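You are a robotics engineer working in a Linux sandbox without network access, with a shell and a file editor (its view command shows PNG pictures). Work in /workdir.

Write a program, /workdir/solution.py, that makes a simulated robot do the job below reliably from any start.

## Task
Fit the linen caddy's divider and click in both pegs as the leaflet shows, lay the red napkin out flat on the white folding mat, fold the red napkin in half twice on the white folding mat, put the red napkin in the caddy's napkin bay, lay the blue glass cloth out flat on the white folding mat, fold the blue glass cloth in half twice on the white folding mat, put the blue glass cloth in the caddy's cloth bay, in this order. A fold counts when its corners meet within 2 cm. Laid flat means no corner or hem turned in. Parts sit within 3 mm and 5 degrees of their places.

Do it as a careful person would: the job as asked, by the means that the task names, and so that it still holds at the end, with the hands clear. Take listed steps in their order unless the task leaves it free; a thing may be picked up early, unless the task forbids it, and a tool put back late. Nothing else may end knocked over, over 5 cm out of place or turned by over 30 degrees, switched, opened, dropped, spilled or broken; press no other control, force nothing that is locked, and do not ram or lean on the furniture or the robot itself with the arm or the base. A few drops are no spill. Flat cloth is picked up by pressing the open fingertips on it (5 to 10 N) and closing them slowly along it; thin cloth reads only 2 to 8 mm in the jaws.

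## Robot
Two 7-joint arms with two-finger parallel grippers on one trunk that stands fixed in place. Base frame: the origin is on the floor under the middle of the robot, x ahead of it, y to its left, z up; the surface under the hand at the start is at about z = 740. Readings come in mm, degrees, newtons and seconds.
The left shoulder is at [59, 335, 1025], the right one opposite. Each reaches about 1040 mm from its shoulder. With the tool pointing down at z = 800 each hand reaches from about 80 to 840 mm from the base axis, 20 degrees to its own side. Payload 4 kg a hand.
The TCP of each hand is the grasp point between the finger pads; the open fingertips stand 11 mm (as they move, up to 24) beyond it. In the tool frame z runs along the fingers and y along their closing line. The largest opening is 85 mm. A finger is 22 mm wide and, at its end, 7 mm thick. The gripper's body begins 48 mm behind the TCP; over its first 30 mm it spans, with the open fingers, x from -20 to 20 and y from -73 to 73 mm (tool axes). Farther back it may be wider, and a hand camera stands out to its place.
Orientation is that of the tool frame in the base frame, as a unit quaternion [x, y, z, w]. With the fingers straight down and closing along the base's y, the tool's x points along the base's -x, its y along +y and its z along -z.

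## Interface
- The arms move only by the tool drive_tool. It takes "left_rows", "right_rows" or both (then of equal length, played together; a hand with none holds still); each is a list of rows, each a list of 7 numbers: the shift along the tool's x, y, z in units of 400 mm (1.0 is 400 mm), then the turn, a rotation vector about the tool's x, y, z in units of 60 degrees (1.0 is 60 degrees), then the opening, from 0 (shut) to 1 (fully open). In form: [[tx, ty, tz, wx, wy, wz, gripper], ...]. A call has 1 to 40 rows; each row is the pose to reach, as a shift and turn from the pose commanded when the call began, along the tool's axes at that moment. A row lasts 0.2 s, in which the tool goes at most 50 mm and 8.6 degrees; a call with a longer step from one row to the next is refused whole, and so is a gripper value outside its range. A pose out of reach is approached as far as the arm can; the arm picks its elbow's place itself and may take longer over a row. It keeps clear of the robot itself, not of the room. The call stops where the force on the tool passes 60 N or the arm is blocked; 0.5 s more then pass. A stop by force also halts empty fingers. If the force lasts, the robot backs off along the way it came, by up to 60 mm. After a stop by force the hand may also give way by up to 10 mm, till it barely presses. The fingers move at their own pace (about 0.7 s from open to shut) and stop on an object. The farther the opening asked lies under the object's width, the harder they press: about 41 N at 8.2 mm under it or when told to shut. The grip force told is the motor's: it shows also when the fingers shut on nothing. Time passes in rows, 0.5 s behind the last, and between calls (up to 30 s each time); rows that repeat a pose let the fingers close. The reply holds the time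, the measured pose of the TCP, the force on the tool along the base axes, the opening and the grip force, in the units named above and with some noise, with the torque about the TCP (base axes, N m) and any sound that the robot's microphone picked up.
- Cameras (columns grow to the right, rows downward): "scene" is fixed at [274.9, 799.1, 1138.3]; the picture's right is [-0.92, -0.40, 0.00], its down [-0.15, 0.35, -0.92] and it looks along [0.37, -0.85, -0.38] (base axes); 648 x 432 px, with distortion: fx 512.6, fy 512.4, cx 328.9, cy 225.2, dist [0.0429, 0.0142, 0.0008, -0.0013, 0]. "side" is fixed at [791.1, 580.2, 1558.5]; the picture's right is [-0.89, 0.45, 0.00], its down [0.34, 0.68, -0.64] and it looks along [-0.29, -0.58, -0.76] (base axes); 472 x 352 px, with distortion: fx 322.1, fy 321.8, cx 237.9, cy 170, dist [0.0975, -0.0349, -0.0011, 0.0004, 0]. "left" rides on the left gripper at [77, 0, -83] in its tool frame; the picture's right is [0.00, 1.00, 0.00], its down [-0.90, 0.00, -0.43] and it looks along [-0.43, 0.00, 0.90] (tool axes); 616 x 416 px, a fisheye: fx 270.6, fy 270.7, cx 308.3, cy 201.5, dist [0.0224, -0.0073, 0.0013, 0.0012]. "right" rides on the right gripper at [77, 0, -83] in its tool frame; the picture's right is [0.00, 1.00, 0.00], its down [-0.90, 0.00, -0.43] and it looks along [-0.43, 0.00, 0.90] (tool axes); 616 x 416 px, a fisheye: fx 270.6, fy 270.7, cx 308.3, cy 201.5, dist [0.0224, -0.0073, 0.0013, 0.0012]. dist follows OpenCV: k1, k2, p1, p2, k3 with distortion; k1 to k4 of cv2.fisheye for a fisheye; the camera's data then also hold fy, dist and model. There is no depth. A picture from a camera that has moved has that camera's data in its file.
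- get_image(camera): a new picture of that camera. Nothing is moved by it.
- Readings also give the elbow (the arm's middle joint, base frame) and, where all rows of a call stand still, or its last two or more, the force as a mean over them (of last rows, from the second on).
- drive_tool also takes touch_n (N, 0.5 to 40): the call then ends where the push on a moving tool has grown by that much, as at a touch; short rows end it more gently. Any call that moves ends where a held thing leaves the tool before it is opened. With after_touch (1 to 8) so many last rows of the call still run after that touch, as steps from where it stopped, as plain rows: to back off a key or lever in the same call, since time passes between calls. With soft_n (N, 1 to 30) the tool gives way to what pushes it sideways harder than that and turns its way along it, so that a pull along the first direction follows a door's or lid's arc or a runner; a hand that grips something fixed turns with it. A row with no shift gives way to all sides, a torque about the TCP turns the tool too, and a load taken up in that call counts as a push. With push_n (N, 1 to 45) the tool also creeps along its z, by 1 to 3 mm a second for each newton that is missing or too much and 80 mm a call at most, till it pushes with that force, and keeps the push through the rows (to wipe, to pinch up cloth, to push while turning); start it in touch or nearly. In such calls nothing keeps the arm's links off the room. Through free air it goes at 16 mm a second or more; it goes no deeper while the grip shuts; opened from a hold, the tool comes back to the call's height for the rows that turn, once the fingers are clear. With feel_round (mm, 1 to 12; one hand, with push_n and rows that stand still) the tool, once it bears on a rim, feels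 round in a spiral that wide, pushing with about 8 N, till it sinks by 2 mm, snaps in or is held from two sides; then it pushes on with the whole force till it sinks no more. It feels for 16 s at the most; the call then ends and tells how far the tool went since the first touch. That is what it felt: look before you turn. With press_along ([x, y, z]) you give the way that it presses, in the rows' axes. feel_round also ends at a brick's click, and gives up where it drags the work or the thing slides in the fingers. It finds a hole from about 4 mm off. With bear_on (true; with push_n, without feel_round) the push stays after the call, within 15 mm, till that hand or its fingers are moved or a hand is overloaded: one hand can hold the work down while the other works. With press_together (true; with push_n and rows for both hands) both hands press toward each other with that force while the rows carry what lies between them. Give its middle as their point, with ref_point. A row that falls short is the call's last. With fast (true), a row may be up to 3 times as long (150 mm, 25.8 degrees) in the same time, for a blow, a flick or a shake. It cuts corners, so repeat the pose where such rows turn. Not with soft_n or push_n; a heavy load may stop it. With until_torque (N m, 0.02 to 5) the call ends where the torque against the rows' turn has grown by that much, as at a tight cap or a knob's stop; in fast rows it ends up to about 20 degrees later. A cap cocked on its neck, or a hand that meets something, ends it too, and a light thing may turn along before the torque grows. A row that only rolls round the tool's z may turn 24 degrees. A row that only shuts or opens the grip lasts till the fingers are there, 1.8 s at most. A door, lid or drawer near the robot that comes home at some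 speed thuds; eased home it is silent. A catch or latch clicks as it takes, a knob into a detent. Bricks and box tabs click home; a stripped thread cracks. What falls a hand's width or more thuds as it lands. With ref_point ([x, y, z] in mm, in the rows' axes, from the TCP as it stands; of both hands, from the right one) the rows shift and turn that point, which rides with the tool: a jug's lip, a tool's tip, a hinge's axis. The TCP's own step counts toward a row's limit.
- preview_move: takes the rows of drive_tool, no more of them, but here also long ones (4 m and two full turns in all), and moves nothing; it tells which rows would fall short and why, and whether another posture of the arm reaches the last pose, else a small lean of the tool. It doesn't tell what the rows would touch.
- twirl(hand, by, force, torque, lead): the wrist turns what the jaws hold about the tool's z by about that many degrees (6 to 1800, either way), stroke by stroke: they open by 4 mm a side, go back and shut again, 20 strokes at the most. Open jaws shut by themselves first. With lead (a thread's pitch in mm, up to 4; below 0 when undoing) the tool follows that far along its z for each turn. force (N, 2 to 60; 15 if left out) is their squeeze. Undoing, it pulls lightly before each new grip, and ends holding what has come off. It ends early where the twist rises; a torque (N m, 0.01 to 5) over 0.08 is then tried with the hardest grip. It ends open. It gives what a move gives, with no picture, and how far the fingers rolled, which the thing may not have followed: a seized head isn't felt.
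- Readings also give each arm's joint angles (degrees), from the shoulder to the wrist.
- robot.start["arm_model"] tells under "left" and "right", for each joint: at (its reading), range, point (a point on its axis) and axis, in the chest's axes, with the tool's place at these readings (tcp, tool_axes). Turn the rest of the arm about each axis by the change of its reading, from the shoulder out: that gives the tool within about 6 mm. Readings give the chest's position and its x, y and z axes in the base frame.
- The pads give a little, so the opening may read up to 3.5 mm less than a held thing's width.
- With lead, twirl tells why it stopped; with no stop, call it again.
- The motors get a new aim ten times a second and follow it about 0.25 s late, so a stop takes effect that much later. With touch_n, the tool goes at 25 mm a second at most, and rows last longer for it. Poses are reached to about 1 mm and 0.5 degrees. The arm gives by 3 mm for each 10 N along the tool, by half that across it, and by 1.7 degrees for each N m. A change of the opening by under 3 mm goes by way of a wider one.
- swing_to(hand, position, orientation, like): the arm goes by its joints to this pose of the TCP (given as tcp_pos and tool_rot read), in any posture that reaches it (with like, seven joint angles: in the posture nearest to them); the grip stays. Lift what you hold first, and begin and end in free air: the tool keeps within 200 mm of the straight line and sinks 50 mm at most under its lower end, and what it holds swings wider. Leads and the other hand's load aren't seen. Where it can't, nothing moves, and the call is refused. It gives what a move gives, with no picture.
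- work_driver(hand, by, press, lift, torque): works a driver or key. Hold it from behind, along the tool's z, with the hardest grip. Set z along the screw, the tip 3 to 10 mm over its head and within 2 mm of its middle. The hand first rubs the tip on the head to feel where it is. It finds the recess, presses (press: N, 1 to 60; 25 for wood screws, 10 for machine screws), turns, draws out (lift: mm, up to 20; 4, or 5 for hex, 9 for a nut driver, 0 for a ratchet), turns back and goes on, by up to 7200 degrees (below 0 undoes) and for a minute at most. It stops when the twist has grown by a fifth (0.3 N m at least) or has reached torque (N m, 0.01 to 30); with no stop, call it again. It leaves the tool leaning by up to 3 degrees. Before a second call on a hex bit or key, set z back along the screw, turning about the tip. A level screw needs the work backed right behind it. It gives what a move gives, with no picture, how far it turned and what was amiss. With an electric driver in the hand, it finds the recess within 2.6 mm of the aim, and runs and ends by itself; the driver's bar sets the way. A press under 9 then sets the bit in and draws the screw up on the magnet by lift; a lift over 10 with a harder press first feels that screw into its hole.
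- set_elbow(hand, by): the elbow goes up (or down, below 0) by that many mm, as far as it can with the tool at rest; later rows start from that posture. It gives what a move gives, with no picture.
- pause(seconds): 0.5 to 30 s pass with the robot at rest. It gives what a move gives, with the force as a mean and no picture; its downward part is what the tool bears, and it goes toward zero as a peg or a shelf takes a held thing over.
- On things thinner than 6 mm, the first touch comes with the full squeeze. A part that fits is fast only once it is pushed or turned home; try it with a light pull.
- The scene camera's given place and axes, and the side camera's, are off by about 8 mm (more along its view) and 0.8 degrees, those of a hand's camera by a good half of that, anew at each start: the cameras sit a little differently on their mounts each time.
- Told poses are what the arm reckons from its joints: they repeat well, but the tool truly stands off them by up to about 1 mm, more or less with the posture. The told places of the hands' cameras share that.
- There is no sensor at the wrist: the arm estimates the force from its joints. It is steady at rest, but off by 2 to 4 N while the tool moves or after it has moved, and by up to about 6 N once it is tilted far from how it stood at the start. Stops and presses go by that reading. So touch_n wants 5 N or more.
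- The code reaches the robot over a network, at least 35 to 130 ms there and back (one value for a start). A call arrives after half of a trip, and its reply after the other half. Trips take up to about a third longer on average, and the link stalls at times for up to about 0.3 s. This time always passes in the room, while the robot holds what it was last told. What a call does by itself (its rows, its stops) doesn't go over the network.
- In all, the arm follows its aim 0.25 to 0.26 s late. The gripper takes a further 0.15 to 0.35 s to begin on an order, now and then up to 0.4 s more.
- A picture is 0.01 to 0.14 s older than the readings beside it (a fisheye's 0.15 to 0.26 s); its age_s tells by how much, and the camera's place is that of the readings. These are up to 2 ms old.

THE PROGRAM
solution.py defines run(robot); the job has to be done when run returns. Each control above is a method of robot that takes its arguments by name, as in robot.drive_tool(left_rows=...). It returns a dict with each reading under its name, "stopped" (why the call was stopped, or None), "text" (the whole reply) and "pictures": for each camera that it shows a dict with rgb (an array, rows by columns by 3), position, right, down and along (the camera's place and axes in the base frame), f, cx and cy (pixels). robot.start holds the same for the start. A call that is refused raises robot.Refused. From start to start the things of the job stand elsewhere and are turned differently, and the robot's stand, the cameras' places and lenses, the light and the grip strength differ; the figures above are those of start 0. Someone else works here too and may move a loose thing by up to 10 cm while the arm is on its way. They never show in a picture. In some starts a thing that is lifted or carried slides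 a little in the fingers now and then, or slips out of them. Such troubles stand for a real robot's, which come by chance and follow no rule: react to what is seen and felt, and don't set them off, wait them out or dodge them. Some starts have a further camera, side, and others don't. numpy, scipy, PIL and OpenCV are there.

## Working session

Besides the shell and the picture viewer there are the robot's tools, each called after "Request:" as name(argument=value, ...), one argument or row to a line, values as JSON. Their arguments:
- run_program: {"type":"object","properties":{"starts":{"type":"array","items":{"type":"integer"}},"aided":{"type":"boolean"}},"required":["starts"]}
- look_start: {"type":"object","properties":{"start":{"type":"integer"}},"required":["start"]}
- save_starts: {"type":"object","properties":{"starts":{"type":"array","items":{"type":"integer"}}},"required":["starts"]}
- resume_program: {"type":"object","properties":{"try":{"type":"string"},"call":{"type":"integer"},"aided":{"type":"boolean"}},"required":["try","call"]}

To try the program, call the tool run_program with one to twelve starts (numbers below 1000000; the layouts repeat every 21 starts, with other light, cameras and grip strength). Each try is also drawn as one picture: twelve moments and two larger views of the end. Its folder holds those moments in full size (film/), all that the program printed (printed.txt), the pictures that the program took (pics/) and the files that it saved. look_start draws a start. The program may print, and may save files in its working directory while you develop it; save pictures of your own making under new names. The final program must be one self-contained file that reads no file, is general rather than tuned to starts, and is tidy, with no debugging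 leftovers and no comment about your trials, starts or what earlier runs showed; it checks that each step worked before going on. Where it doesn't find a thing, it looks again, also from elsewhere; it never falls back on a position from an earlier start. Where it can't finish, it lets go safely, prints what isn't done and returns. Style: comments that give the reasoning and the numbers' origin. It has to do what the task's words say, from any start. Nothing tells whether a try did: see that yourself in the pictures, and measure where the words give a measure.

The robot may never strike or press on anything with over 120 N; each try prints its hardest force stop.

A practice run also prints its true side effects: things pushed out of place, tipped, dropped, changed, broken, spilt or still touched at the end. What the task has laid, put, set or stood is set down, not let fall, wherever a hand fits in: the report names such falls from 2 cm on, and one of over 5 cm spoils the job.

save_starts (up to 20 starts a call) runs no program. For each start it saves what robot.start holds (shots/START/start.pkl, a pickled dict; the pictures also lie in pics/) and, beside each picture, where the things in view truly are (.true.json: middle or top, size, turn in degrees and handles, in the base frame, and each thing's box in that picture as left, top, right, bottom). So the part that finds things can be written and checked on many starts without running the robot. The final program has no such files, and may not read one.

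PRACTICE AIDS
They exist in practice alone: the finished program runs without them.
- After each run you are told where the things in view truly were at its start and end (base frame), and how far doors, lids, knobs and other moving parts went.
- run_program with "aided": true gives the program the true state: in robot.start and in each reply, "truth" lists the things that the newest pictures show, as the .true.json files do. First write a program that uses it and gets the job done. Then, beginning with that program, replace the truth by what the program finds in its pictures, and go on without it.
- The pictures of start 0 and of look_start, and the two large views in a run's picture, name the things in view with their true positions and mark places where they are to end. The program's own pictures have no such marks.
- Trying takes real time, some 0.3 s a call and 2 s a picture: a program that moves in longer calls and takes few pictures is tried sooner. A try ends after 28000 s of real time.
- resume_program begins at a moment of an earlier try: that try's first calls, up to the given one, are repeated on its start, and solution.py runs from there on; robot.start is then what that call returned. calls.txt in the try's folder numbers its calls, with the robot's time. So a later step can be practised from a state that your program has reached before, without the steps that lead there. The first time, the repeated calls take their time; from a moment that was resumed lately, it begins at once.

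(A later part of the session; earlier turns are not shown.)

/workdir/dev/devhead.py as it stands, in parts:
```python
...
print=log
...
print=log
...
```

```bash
    print('  fold 1 options', [(np.round(o[0]).item(), round(bearing(o[1]['left'].inward)), round(bearing(o[3]))) for o in options], 'laid', laid)  #DEV
    _, grips, poses, way = first_in_reach(bench, options)
    mark(bench, 'fold 1', list(grips.values()), [])  #DEV
    pinch(bench, grips, poses)
    bot.go({h: poses[h][1:3] for h in HANDS}, step=25)
    cloth_probe(bench, 'hanging')  #DEV
    bot.go({h: poses[h][3:7] for h in HANDS}, step=25, rest=2)
    bot.go({h: poses[h][7:] for h in HANDS}, step=22, rest=1)
    cloth_probe(bench, 'down')  #DEV
    release(bench, {h: way for h in HANDS}, wipe=25)
    return way


def hem_grip(outline, corner, other, along, width=HEM[0]):
    """A pinch on the edge between two corners, `along` mm from the first."""
    way = unit(other - corner)
    inward = np.cross(UP, way) * np.sign(np.cross(UP, way) @ (outline.middle - corner))
    offsets = outline.rim - corner - along * way
    # The outer finger has to clear whatever sticks out most across its width.
    near = (np.abs(offsets @ way) < 13) & (np.abs(offsets @ inward) < 30)
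    return Grip(corner + along * way + min(offsets[near] @ inward, default=0) * inward, inward, width, HEM[1])


def second_fold(bench, outline, creased):
    """Carry one end of the strip over to the other. `creased` points from its open side to its crease.

    Returns the way that the end went."""
    bot, x = bench.bot, bench.mat_axes[:, 0]
    corners, options = outline.corners()[0], []

    def end_of(way):
        """The strip's corners at one end, that of the open side first."""
        return sorted(sorted(corners, key=lambda corner: corner @ way)[2:], key=lambda corner: corner @ creased)

    for way in (x, -x):
        (loose, spine), (goal, goal_spine) = end_of(-way), end_of(way)
        grips = [hem_grip(outline, loose, spine, along) for along in (P['from_corner'], length(spine - loose) - 30)]
        across, goal_across = unit(spine - loose), unit(goal_spine - goal)
        back = np.cross(UP, goal_across) * np.sign(np.cross(goal_across, UP) @ way)
        grips, courses = dict(zip(HANDS, sorted(grips, key=lambda grip: -grip.edge[1]))), {}
        for hand, grip in grips.items():
            # The pinched point goes where it lies in the mirror image, seen from the corners that have to meet.
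            start = at(anchor(grip), MAT_TOP)
            end = at(goal + (start - loose) @ across * goal_across + ((start - loose) @ grip.inward + P['short']) * back, MAT_TOP + P['drop'])
            # The arc stays a tenth inside the half circle about the crease, so the lower half isn't lifted.
            arc = [Station([start + (end - start) * s + 0.45 * length(end - start) * np.sin(np.pi * s) ** 0.8 * UP],
                           turn(UP, s * wrap(bearing(-back) - bearing(grip.inward))) @ grip.inward, (P['pitch'] + 4) * s - 4, 0.3)
                   for s in np.arange(1, 8) / 8]
            courses[hand] = [pinch_station(bench, grip)] + arc + [release_station(end, -back, P['pitch'])]
        cost, poses = plan(bench, courses, facing_away(grips))
        # An outer finger that lands beside the mat catches on its edge.
        over = max(abs((grip.edge - (grip.outside + 2) * grip.inward - bench.mat) @ x) - MAT_HALF[0] for grip in grips.values())
        options.append((cost + 20 * max(over, 0), grips, poses, -back, {h: course[-1].tips[0] for h, course in courses.items()}))
    print('  fold 2 options', [(np.round(o[0]).item(), round(bearing(o[3]))) for o in options])  #DEV
    _, grips, poses, way, ends = first_in_reach(bench, options)
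    mark(bench, 'fold 2', list(grips.values()), [])  #DEV
    pinch(bench, grips, poses)
    cloth_probe(bench, 'pinched')  #DEV
    bot.go({h: poses[h][1:] for h in HANDS}, step=22, rest=1)
    bot.picture('scene'); cloth_probe(bench, 'over pitch %s' % [round(np.degrees(np.arcsin(-bot.axes(h)[:, 2] @ way))) for h in HANDS])  #DEV
    release(bench, {h: way for h in HANDS}, wipe=15)
    cloth_probe(bench, 'released')  #DEV
    stroke(bench, {h: [at(end + along * way, MAT_TOP + P['stroke']) for along in (-20, 50)] for h, end in ends.items()})
    return way


def stow(bench, colour, outline, folded, creased):
    """Take the packet next to its four corners, which keeps them together, and draw it over a wall into its bay."""
    bot, caddy = bench.bot, bench.caddy
    corners = outline.corners()[0]
    k, options = int(np.argmax(corners @ (folded - creased))), []
    if P['stow'] == 'corner':
        grips = [Grip(corners[k], unit(outline.middle - corners[k]), 54, 5)]
    elif P['stow'] == 'side':
        grips = [hem_grip(outline, corners[k], corners[(k + step) % 4], 35, 46) for step in (1, -1)]
    else:
        j = int(np.argmax(corners @ (-folded - creased)))
        grips = [hem_grip(outline, corners[j], corners[k - 2], length(corners[j] - corners[k - 2]) / 2, 46)]
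    for grip, quarter in itertools.product(grips, range(4)):
        way = heading(bearing(caddy.x) + 90 * quarter + 45 * (P['stow'] == 'corner'))
        # Laid the way it was pinched, the packet turns over.
        offset = outline.middle - anchor(grip)
        hang = max((corners - anchor(grip)) @ grip.inward)
        end = caddy.bay(colour) + (offset @ grip.inward - 3) * way - offset @ np.cross(UP, grip.inward) * np.cross(UP, way)
        course = [Station([end - back * way + rise * UP], way, 10, 0.2) for back, rise in (
            (150, hang + 70), (125, hang + 15), (60, 70), (25, 30))] + [release_station(end + 14 * UP, way, 10, wipe=14)]
        lift = [pinch_station(bench, grip), Station([at(anchor(grip) + 20 * grip.inward, MAT_TOP + 80)], grip.inward, 0, 0.3),
                Station([at(anchor(grip) + 40 * grip.inward, MAT_TOP + hang + 75)], grip.inward, 0, 0.2)]
        cost, poses = plan(bench, {'left': lift + course})
        # Behind the bay there should be a plain wall, not the divider or a peg.
        cost += 25 * max(0, -way @ caddy.y) + 15 * max(0, way @ unit(caddy.bay(colour) - caddy.middle))
        options.append((cost, {'left': grip}, poses, way))
    print('  stow options', [(np.round(o[0]).item(), round(bearing(o[1]['left'].inward)), round(bearing(o[3]))) for o in options])  #DEV
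    _, grips, poses, way = first_in_reach(bench, options)
    mark(bench, 'stow', list(grips.values()), [])  #DEV
    pinch(bench, grips, poses)
    cloth_probe(bench, 'pinched')  #DEV
    bot.go({'left': poses['left'][1:4]}, step=25, rest=2)
    bot.picture('scene'); cloth_probe(bench, 'above bay')  #DEV
    bot.go({'left': poses['left'][4:]}, step=18, rest=1)
    cloth_probe(bench, 'down')  #DEV
    release(bench, {'left': way}, wipe=14)


def do_cloth(bench, colour):
    bench.colour = colour  #DEV
    outline, laid = lay_flat(bench, colour, bench.on_mat(0, -350))
    checkpoint(bench, 'flat')  #DEV
    creased = first_fold(bench, outline, laid)
    outline = see_cloth(bench, colour, bench.mat)
    report(bench, 'ONCE', outline)  #DEV
    folded = second_fold(bench, outline, creased)
    outline = see_cloth(bench, colour, outline.middle)
    report(bench, 'TWICE', outline)  #DEV
    stow(bench, colour, outline, folded, creased)
    outline = see_cloth(bench, colour, bench.caddy.bay(colour))
    report(bench, 'STOWED', outline)  #DEV
EOF
cat >> dev/devhead.py <<'EOF'
P=dict(from_corner=30,short=3,drop=10,pitch=20,stroke=10,stow='side')
def report(bench,tag,outline):
    t=cloth_truth(bench); c,g=outline.corners(); out='%s t=%.0f sides %s'%(tag,bench.bot.state['time_s'],length(c-np.roll(c,1,0)).round().astype(int).tolist())
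    if t:
        T=np.array(t['own_corners']); D=length((T[:,None]-T)[...,:2]); Z=(T[:,2]-742).astype(int).tolist()
        if tag=='ONCE':
            pr=min(([(0,1),(3,2)],[(0,3),(1,2)]),key=lambda pr:sum(D[p] for p in pr)); out+=' ERR %s'%[(p,(T[p[1]]-T[p[0]]).round().astype(int).tolist()) for p in pr]
        else: out+=' SPREAD xy %.0f 3d %.0f %s'%(D.max(),length(T[:,None]-T).max(),(T-T.mean(0))[:,:2].round().astype(int).tolist())
        out+=' z %s top %d'%(Z,t['top_z']-742)
    if tag=='STOWED': L=bench.caddy.local(outline.rim)-bench.caddy.local(bench.caddy.bay(bench.colour)); out+=' in bay %s %s'%(L.min(0)[:2].round(),L.max(0)[:2].round())
    print(out); checkpoint(bench,tag)
EOF
cat > dev/e29.py <<'EOF'
ROUNDS = 8
def run(robot):
    bench=Bench(robot); bench.survey()
    t=truth(bench.bot,'parts holder') or [x for x in robot.start['truth'] if x['name']=='caddy divider'][0]; c=np.array(t['centre']); a=heading(t['yaw'])
    if t['name']!='parts holder': c=c-[17,0,0]
    bench.holder=[(c-75*a,c+75*a,35,HOLDER_TOP),(c+[17,0,0]-94*a,c+[17,0,0]+94*a,12,804)]
    n=START(); k=n//21
    P.update(stow=('side','corner','spine')[k%3], from_corner=(30,16)[k//2%2])
    colour='blue' if k%2 else 'red'
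    print(colour,P)
    try: do_cloth(bench,colour)
    except Setback as e: print('SETBACK',e)
    checkpoint(bench,'end')
EOF
cat > dev/t5.py <<'EOF'
from fake import *
import time,glob
Api.preview_move=lambda s,**k:{'text':'every row is in reach'}
Api.swing_to=lambda s,**k:dict(s.st,stopped=None)
Api.get_image=lambda s,camera:dict(s.st,pictures={camera:None})
lib.mark=lambda b,tag,g,o: None
lib.joints=lambda *a:None
lib.Robot.wound=lambda s,h:False
lib.stretch=lambda bench,longest:272
for start in map(int,sys.argv[1:]):
    b,api=fake(start); print('==',start,b.mat); x,y,_=np.eye(3)
    def attempt(f):
        home(b); t=time.time()
        try: r=f()
        except Setback as e: print('SETBACK',e); r=None
        print('   worst',np.round(api.worst),'cpu %.1f'%(time.time()-t)); return r
    d=pickle.load(open('/workdir/runs/029_start5/look04.pkl','rb')); o=Outline(d['rim']-d['mat']+b.mat,True)
    attempt(lambda:spread_once(b,o,CLOTH_SIDES['red'],None,[]))
    cr=attempt(lambda:first_fold(b,rect(b,-145,145,-150,140),x))
    c=np.clip(-b.mat[1],-50,40)
    fo=attempt(lambda:second_fold(b,rect(b,-145,145,c-72,c+72),cr))
    for v in ('side','corner','spine'):
        lib.P['stow']=v
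        for col in ('red','blue'): attempt(lambda:stow(b,col,rect(b,*sorted((0,145*np.sign(fo[0]))),c-72,c+72),fo,cr))
EOF
dev/mk.sh dev/e29.py; cd dev; python3 t5.py 0 1 11 5 2>&1 | cut -c1-260
```

```text
== 0 [498. -35. 742.]
  pinched {'l': (2.0, -4, 0), 'r': (2.0, 0, 0)} None 
  lays [(0, 11.0), (-180, 68.0)] flip to 1.0
   worst [  7. 114.] cpu 0.6
  fold 1 options [(40.0, 90, 90), (21.0, -90, -90), (22.0, 90, 90), (45.0, -90, -90), (84.0, 180, 90), (101.0, 0, 90), (86.0, 180, -90), (99.0, 0, -90)] laid [1. 0. 0.]
  pinched {'l': (2.0, -8, 0), 'r': (2.0, 4, 0)} None 
   worst [23. 30.] cpu 0.7
  fold 2 options [(22.0, 0), (43.0, -180)]
  pinched {'l': (2.0, -28, 0), 'r': (2.0, 0, 0)} None 
   worst [ 8. 52.] cpu 0.2
  stow options [(0.0, -90, 0), (11.0, -90, 90), (23.0, -90, 180), (25.0, -90, -90), (6.0, -180, 0), (2.0, -180, 90), (23.0, -180, 180), (26.0, -180, -90)]
  pinched {'l': (2.0, 0, 0)} None 
   worst [ 42. 433.] cpu 1.6
  stow options [(16.0, -90, 0), (11.0, -90, 90), (5.0, -90, 180), (25.0, -90, -90), (24.0, -180, 0), (3.0, -180, 90), (2.0, -180, 180), (25.0, -180, -90)]
  pinched {'l': (2.0, 0, 0)} None 
   worst [ 24. 420.] cpu 1.5
  stow options [(7.0, -135, 45), (21.0, -135, 135), (32.0, -135, -135), (18.0, -135, -45)]
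  pinched {'l': (2.0, 4, 0)} None 
   worst [ 10. 443.] cpu 0.8
  stow options [(16.0, -135, 45), (3.0, -135, 135), (18.0, -135, -135), (29.0, -135, -45)]
  pinched {'l': (2.0, 0, 0)} None 
   worst [ 40. 439.] cpu 0.9
  stow options [(0.0, 0, 0), (1.0, 0, 90), (29.0, 0, 180), (28.0, 0, -90)]
  pinched {'l': (2.0, 0, 0)} None 
   worst [ 66. 418.] cpu 0.9
  stow options [(15.0, 0, 0), (0.0, 0, 90), (9.0, 0, 180), (29.0, 0, -90)]
  pinched {'l': (2.0, 0, 0)} None 
   worst [ 66. 376.] cpu 0.9
== 1 [ 398. -135.  742.]
  pinched {'l': (2.0, 0, 0), 'r': (2.0, 0, 0)} None 
  lays [(0, 9.0), (-180, 80.0)] flip to 1.0
   worst [ 16. 128.] cpu 0.6
  fold 1 options [(27.0, 90, 90), (16.0, -90, -90), (35.0, 90, 90), (48.0, -90, -90), (71.0, 180, 90), (116.0, 0, 90), (104.0, 180, -90), (90.0, 0, -90)] laid [1. 0. 0.]
  pinched {'l': (2.0, 0, 0), 'r': (2.0, -4, 0)} None 
   worst [55. 33.] cpu 0.7
  fold 2 options [(68.0, 0), (61.0, -180)]
  pinched {'l': (2.0, -4, 0), 'r': (2.0, -12, 0)} None 
   worst [ 8. 28.] cpu 0.3
  stow options [(1.0, 0, 0), (4.0, 0, 90), (32.0, 0, 180), (29.0, 0, -90), (1.0, -90, 0), (9.0, -90, 90), (22.0, -90, 180), (27.0, -90, -90)]
  pinched {'l': (2.0, 0, 0)} None 
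   worst [ 22. 212.] cpu 1.7
  stow options [(16.0, 0, 0), (1.0, 0, 90), (8.0, 0, 180), (32.0, 0, -90), (16.0, -90, 0), (7.0, -90, 90), (7.0, -90, 180), (26.0, -90, -90)]
  pinched {'l': (2.0, -4, 0)} None 
   worst [ 50. 213.] cpu 1.6
  stow options [(2.0, -45, 45), (28.0, -45, 135), (33.0, -45, -135), (19.0, -45, -45)]
  pinched {'l': (2.0, -4, 0)} None 
   worst [ 24. 190.] cpu 0.8
  stow options [(11.0, -45, 45), (8.0, -45, 135), (24.0, -45, -135), (29.0, -45, -45)]
  pinched {'l': (2.0, -12, 0)} None 
   worst [ 14. 172.] cpu 0.8
  stow options [(6.0, -180, 0), (6.0, -180, 90), (20.0, -180, 180), (26.0, -180, -90)]
  pinched {'l': (2.0, -8, 0)} None 
   worst [ 25. 264.] cpu 0.8
  stow options [(19.0, -180, 0), (5.0, -180, 90), (3.0, -180, 180), (25.0, -180, -90)]
  pinched {'l': (2.0, -4, 0)} None 
   worst [ 17. 215.] cpu 0.8
== 11 [598. -35. 742.]
  pinched {'l': (2.0, 0, 0), 'r': (2.0, 0, 0)} None 
  lays [(0, 28.0), (-180, 68.0)] flip to 1.0
   worst [  8. 116.] cpu 0.5
  fold 1 options [(55.0, 90, 90), (40.0, -90, -90), (50.0, 90, 90), (57.0, -90, -90), (56.0, 180, 90), (111.0, 0, 90), (61.0, 180, -90), (110.0, 0, -90)] laid [1. 0. 0.]
  pinched {'l': (2.0, -24, 0), 'r': (2.0, 16, 0)} None 
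   worst [ 8. 40.] cpu 0.6
  fold 2 options [(44.0, 0), (44.0, -180)]
  pinched {'l': (2.0, -12, 0), 'r': (2.0, -12, 0)} None 
   worst [-8. 45.] cpu 0.2
  stow options [(4.0, -90, 0), (13.0, -90, 90), (27.0, -90, 180), (29.0, -90, -90), (15.0, -180, 0), (6.0, -180, 90), (23.0, -180, 180), (37.0, -180, -90)]
  pinched {'l': (2.0, 4, 0)} None 
   worst [ 12. 438.] cpu 1.5
  stow options [(31.0, -90, 0), (17.0, -90, 90), (12.0, -90, 180), (29.0, -90, -90), (50.0, -180, 0), (43.0, -180, 90), (10.0, -180, 180), (31.0, -180, -90)]
  pinched {'l': (2.0, 16, 0)} None 
   worst [  9. 480.] cpu 1.6
  stow options [(15.0, -135, 45), (19.0, -135, 135), (35.0, -135, -135), (21.0, -135, -45)]
  pinched {'l': (2.0, 4, 0)} None 
   worst [ 13. 480.] cpu 0.9
  stow options [(53.0, -135, 45), (10.0, -135, 135), (23.0, -135, -135), (38.0, -135, -45)]
  pinched {'l': (2.0, 4, 0)} None 
   worst [  7. 480.] cpu 0.9
  stow options [(2.0, 0, 0), (2.0, 0, 90), (28.0, 0, 180), (30.0, 0, -90)]
  pinched {'l': (2.0, 0, 0)} None 
   worst [ 12. 447.] cpu 0.9
  stow options [(30.0, 0, 0), (3.0, 0, 90), (14.0, 0, 180), (34.0, 0, -90)]
  pinched {'l': (2.0, 8, 0)} None 
   worst [  8. 410.] cpu 0.9
== 5 [ 548. -185.  742.]
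  pinched {'l': (2.0, 0, 0), 'r': (2.0, 4, 0)} None 
  lays [(0, 26.0), (-180, 56.0)] flip to 1.0
   worst [ -0. 108.] cpu 0.5
  fold 1 options [(61.0, 90, 90), (27.0, -90, -90), (132.0, 90, 90), (139.0, -90, -90), (97.0, 180, 90), (123.0, 0, 90), (68.0, 180, -90), (106.0, 0, -90)] laid [1. 0. 0.]
  pinched {'l': (2.0, -20, 0), 'r': (2.0, 12, 0)} None 
   worst [33. 32.] cpu 0.7
  fold 2 options [(38.0, 0), (46.0, -180)]
  pinched {'l': (2.0, -16, 0), 'r': (2.0, -20, 0)} None 
   worst [-3. 64.] cpu 0.2
  stow options [(6.0, -90, 0), (14.0, -90, 90), (31.0, -90, 180), (31.0, -90, -90), (19.0, -180, 0), (8.0, -180, 90), (28.0, -180, 180), (37.0, -180, -90)]
  pinched {'l': (2.0, 12, 0)} None 
   worst [ 11. 272.] cpu 1.6
  stow options [(31.0, -90, 0), (19.0, -90, 90), (15.0, -90, 180), (31.0, -90, -90), (59.0, -180, 0), (57.0, -180, 90), (10.0, -180, 180), (33.0, -180, -90)]
  pinched {'l': (2.0, 20, 0)} None 
   worst [ 11. 336.] cpu 1.6
  stow options [(39.0, -135, 45), (19.0, -135, 135), (36.0, -135, -135), (23.0, -135, -45)]
  pinched {'l': (2.0, 12, 0)} None 
   worst [ 25. 334.] cpu 0.9
  stow options [(97.0, -135, 45), (11.0, -135, 135), (23.0, -135, -135), (41.0, -135, -45)]
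  pinched {'l': (2.0, 8, 0)} None 
   worst [ 12. 332.] cpu 0.9
  stow options [(5.0, 0, 0), (7.0, 0, 90), (29.0, 0, 180), (30.0, 0, -90)]
  pinched {'l': (2.0, 8, 0)} None 
   worst [ 18. 257.] cpu 0.9
  stow options [(26.0, 0, 0), (5.0, 0, 90), (17.0, 0, 180), (37.0, 0, -90)]
  pinched {'l': (2.0, 8, 0)} None 
   worst [ 18. 257.] cpu 0.9
```

```bash
cd /workdir; python3 -c "print([21*k+l for k,l in enumerate([3,8,13,20,6,18,2,3,8,13,20,6])])"; cat dev/mk.sh
```

```text
[3, 29, 55, 83, 90, 123, 128, 150, 176, 202, 230, 237]
#!/bin/bash
# mk.sh experiment.py -> solution.py (library + dev helpers + experiment); also dev/lib.py
cd /workdir
cat src/[1-8]*.py dev/devhead.py > dev/lib.py
[ -n "$1" ] && cat dev/lib.py "$1" > solution.py && python3 -m py_compile solution.py
exit 0
```

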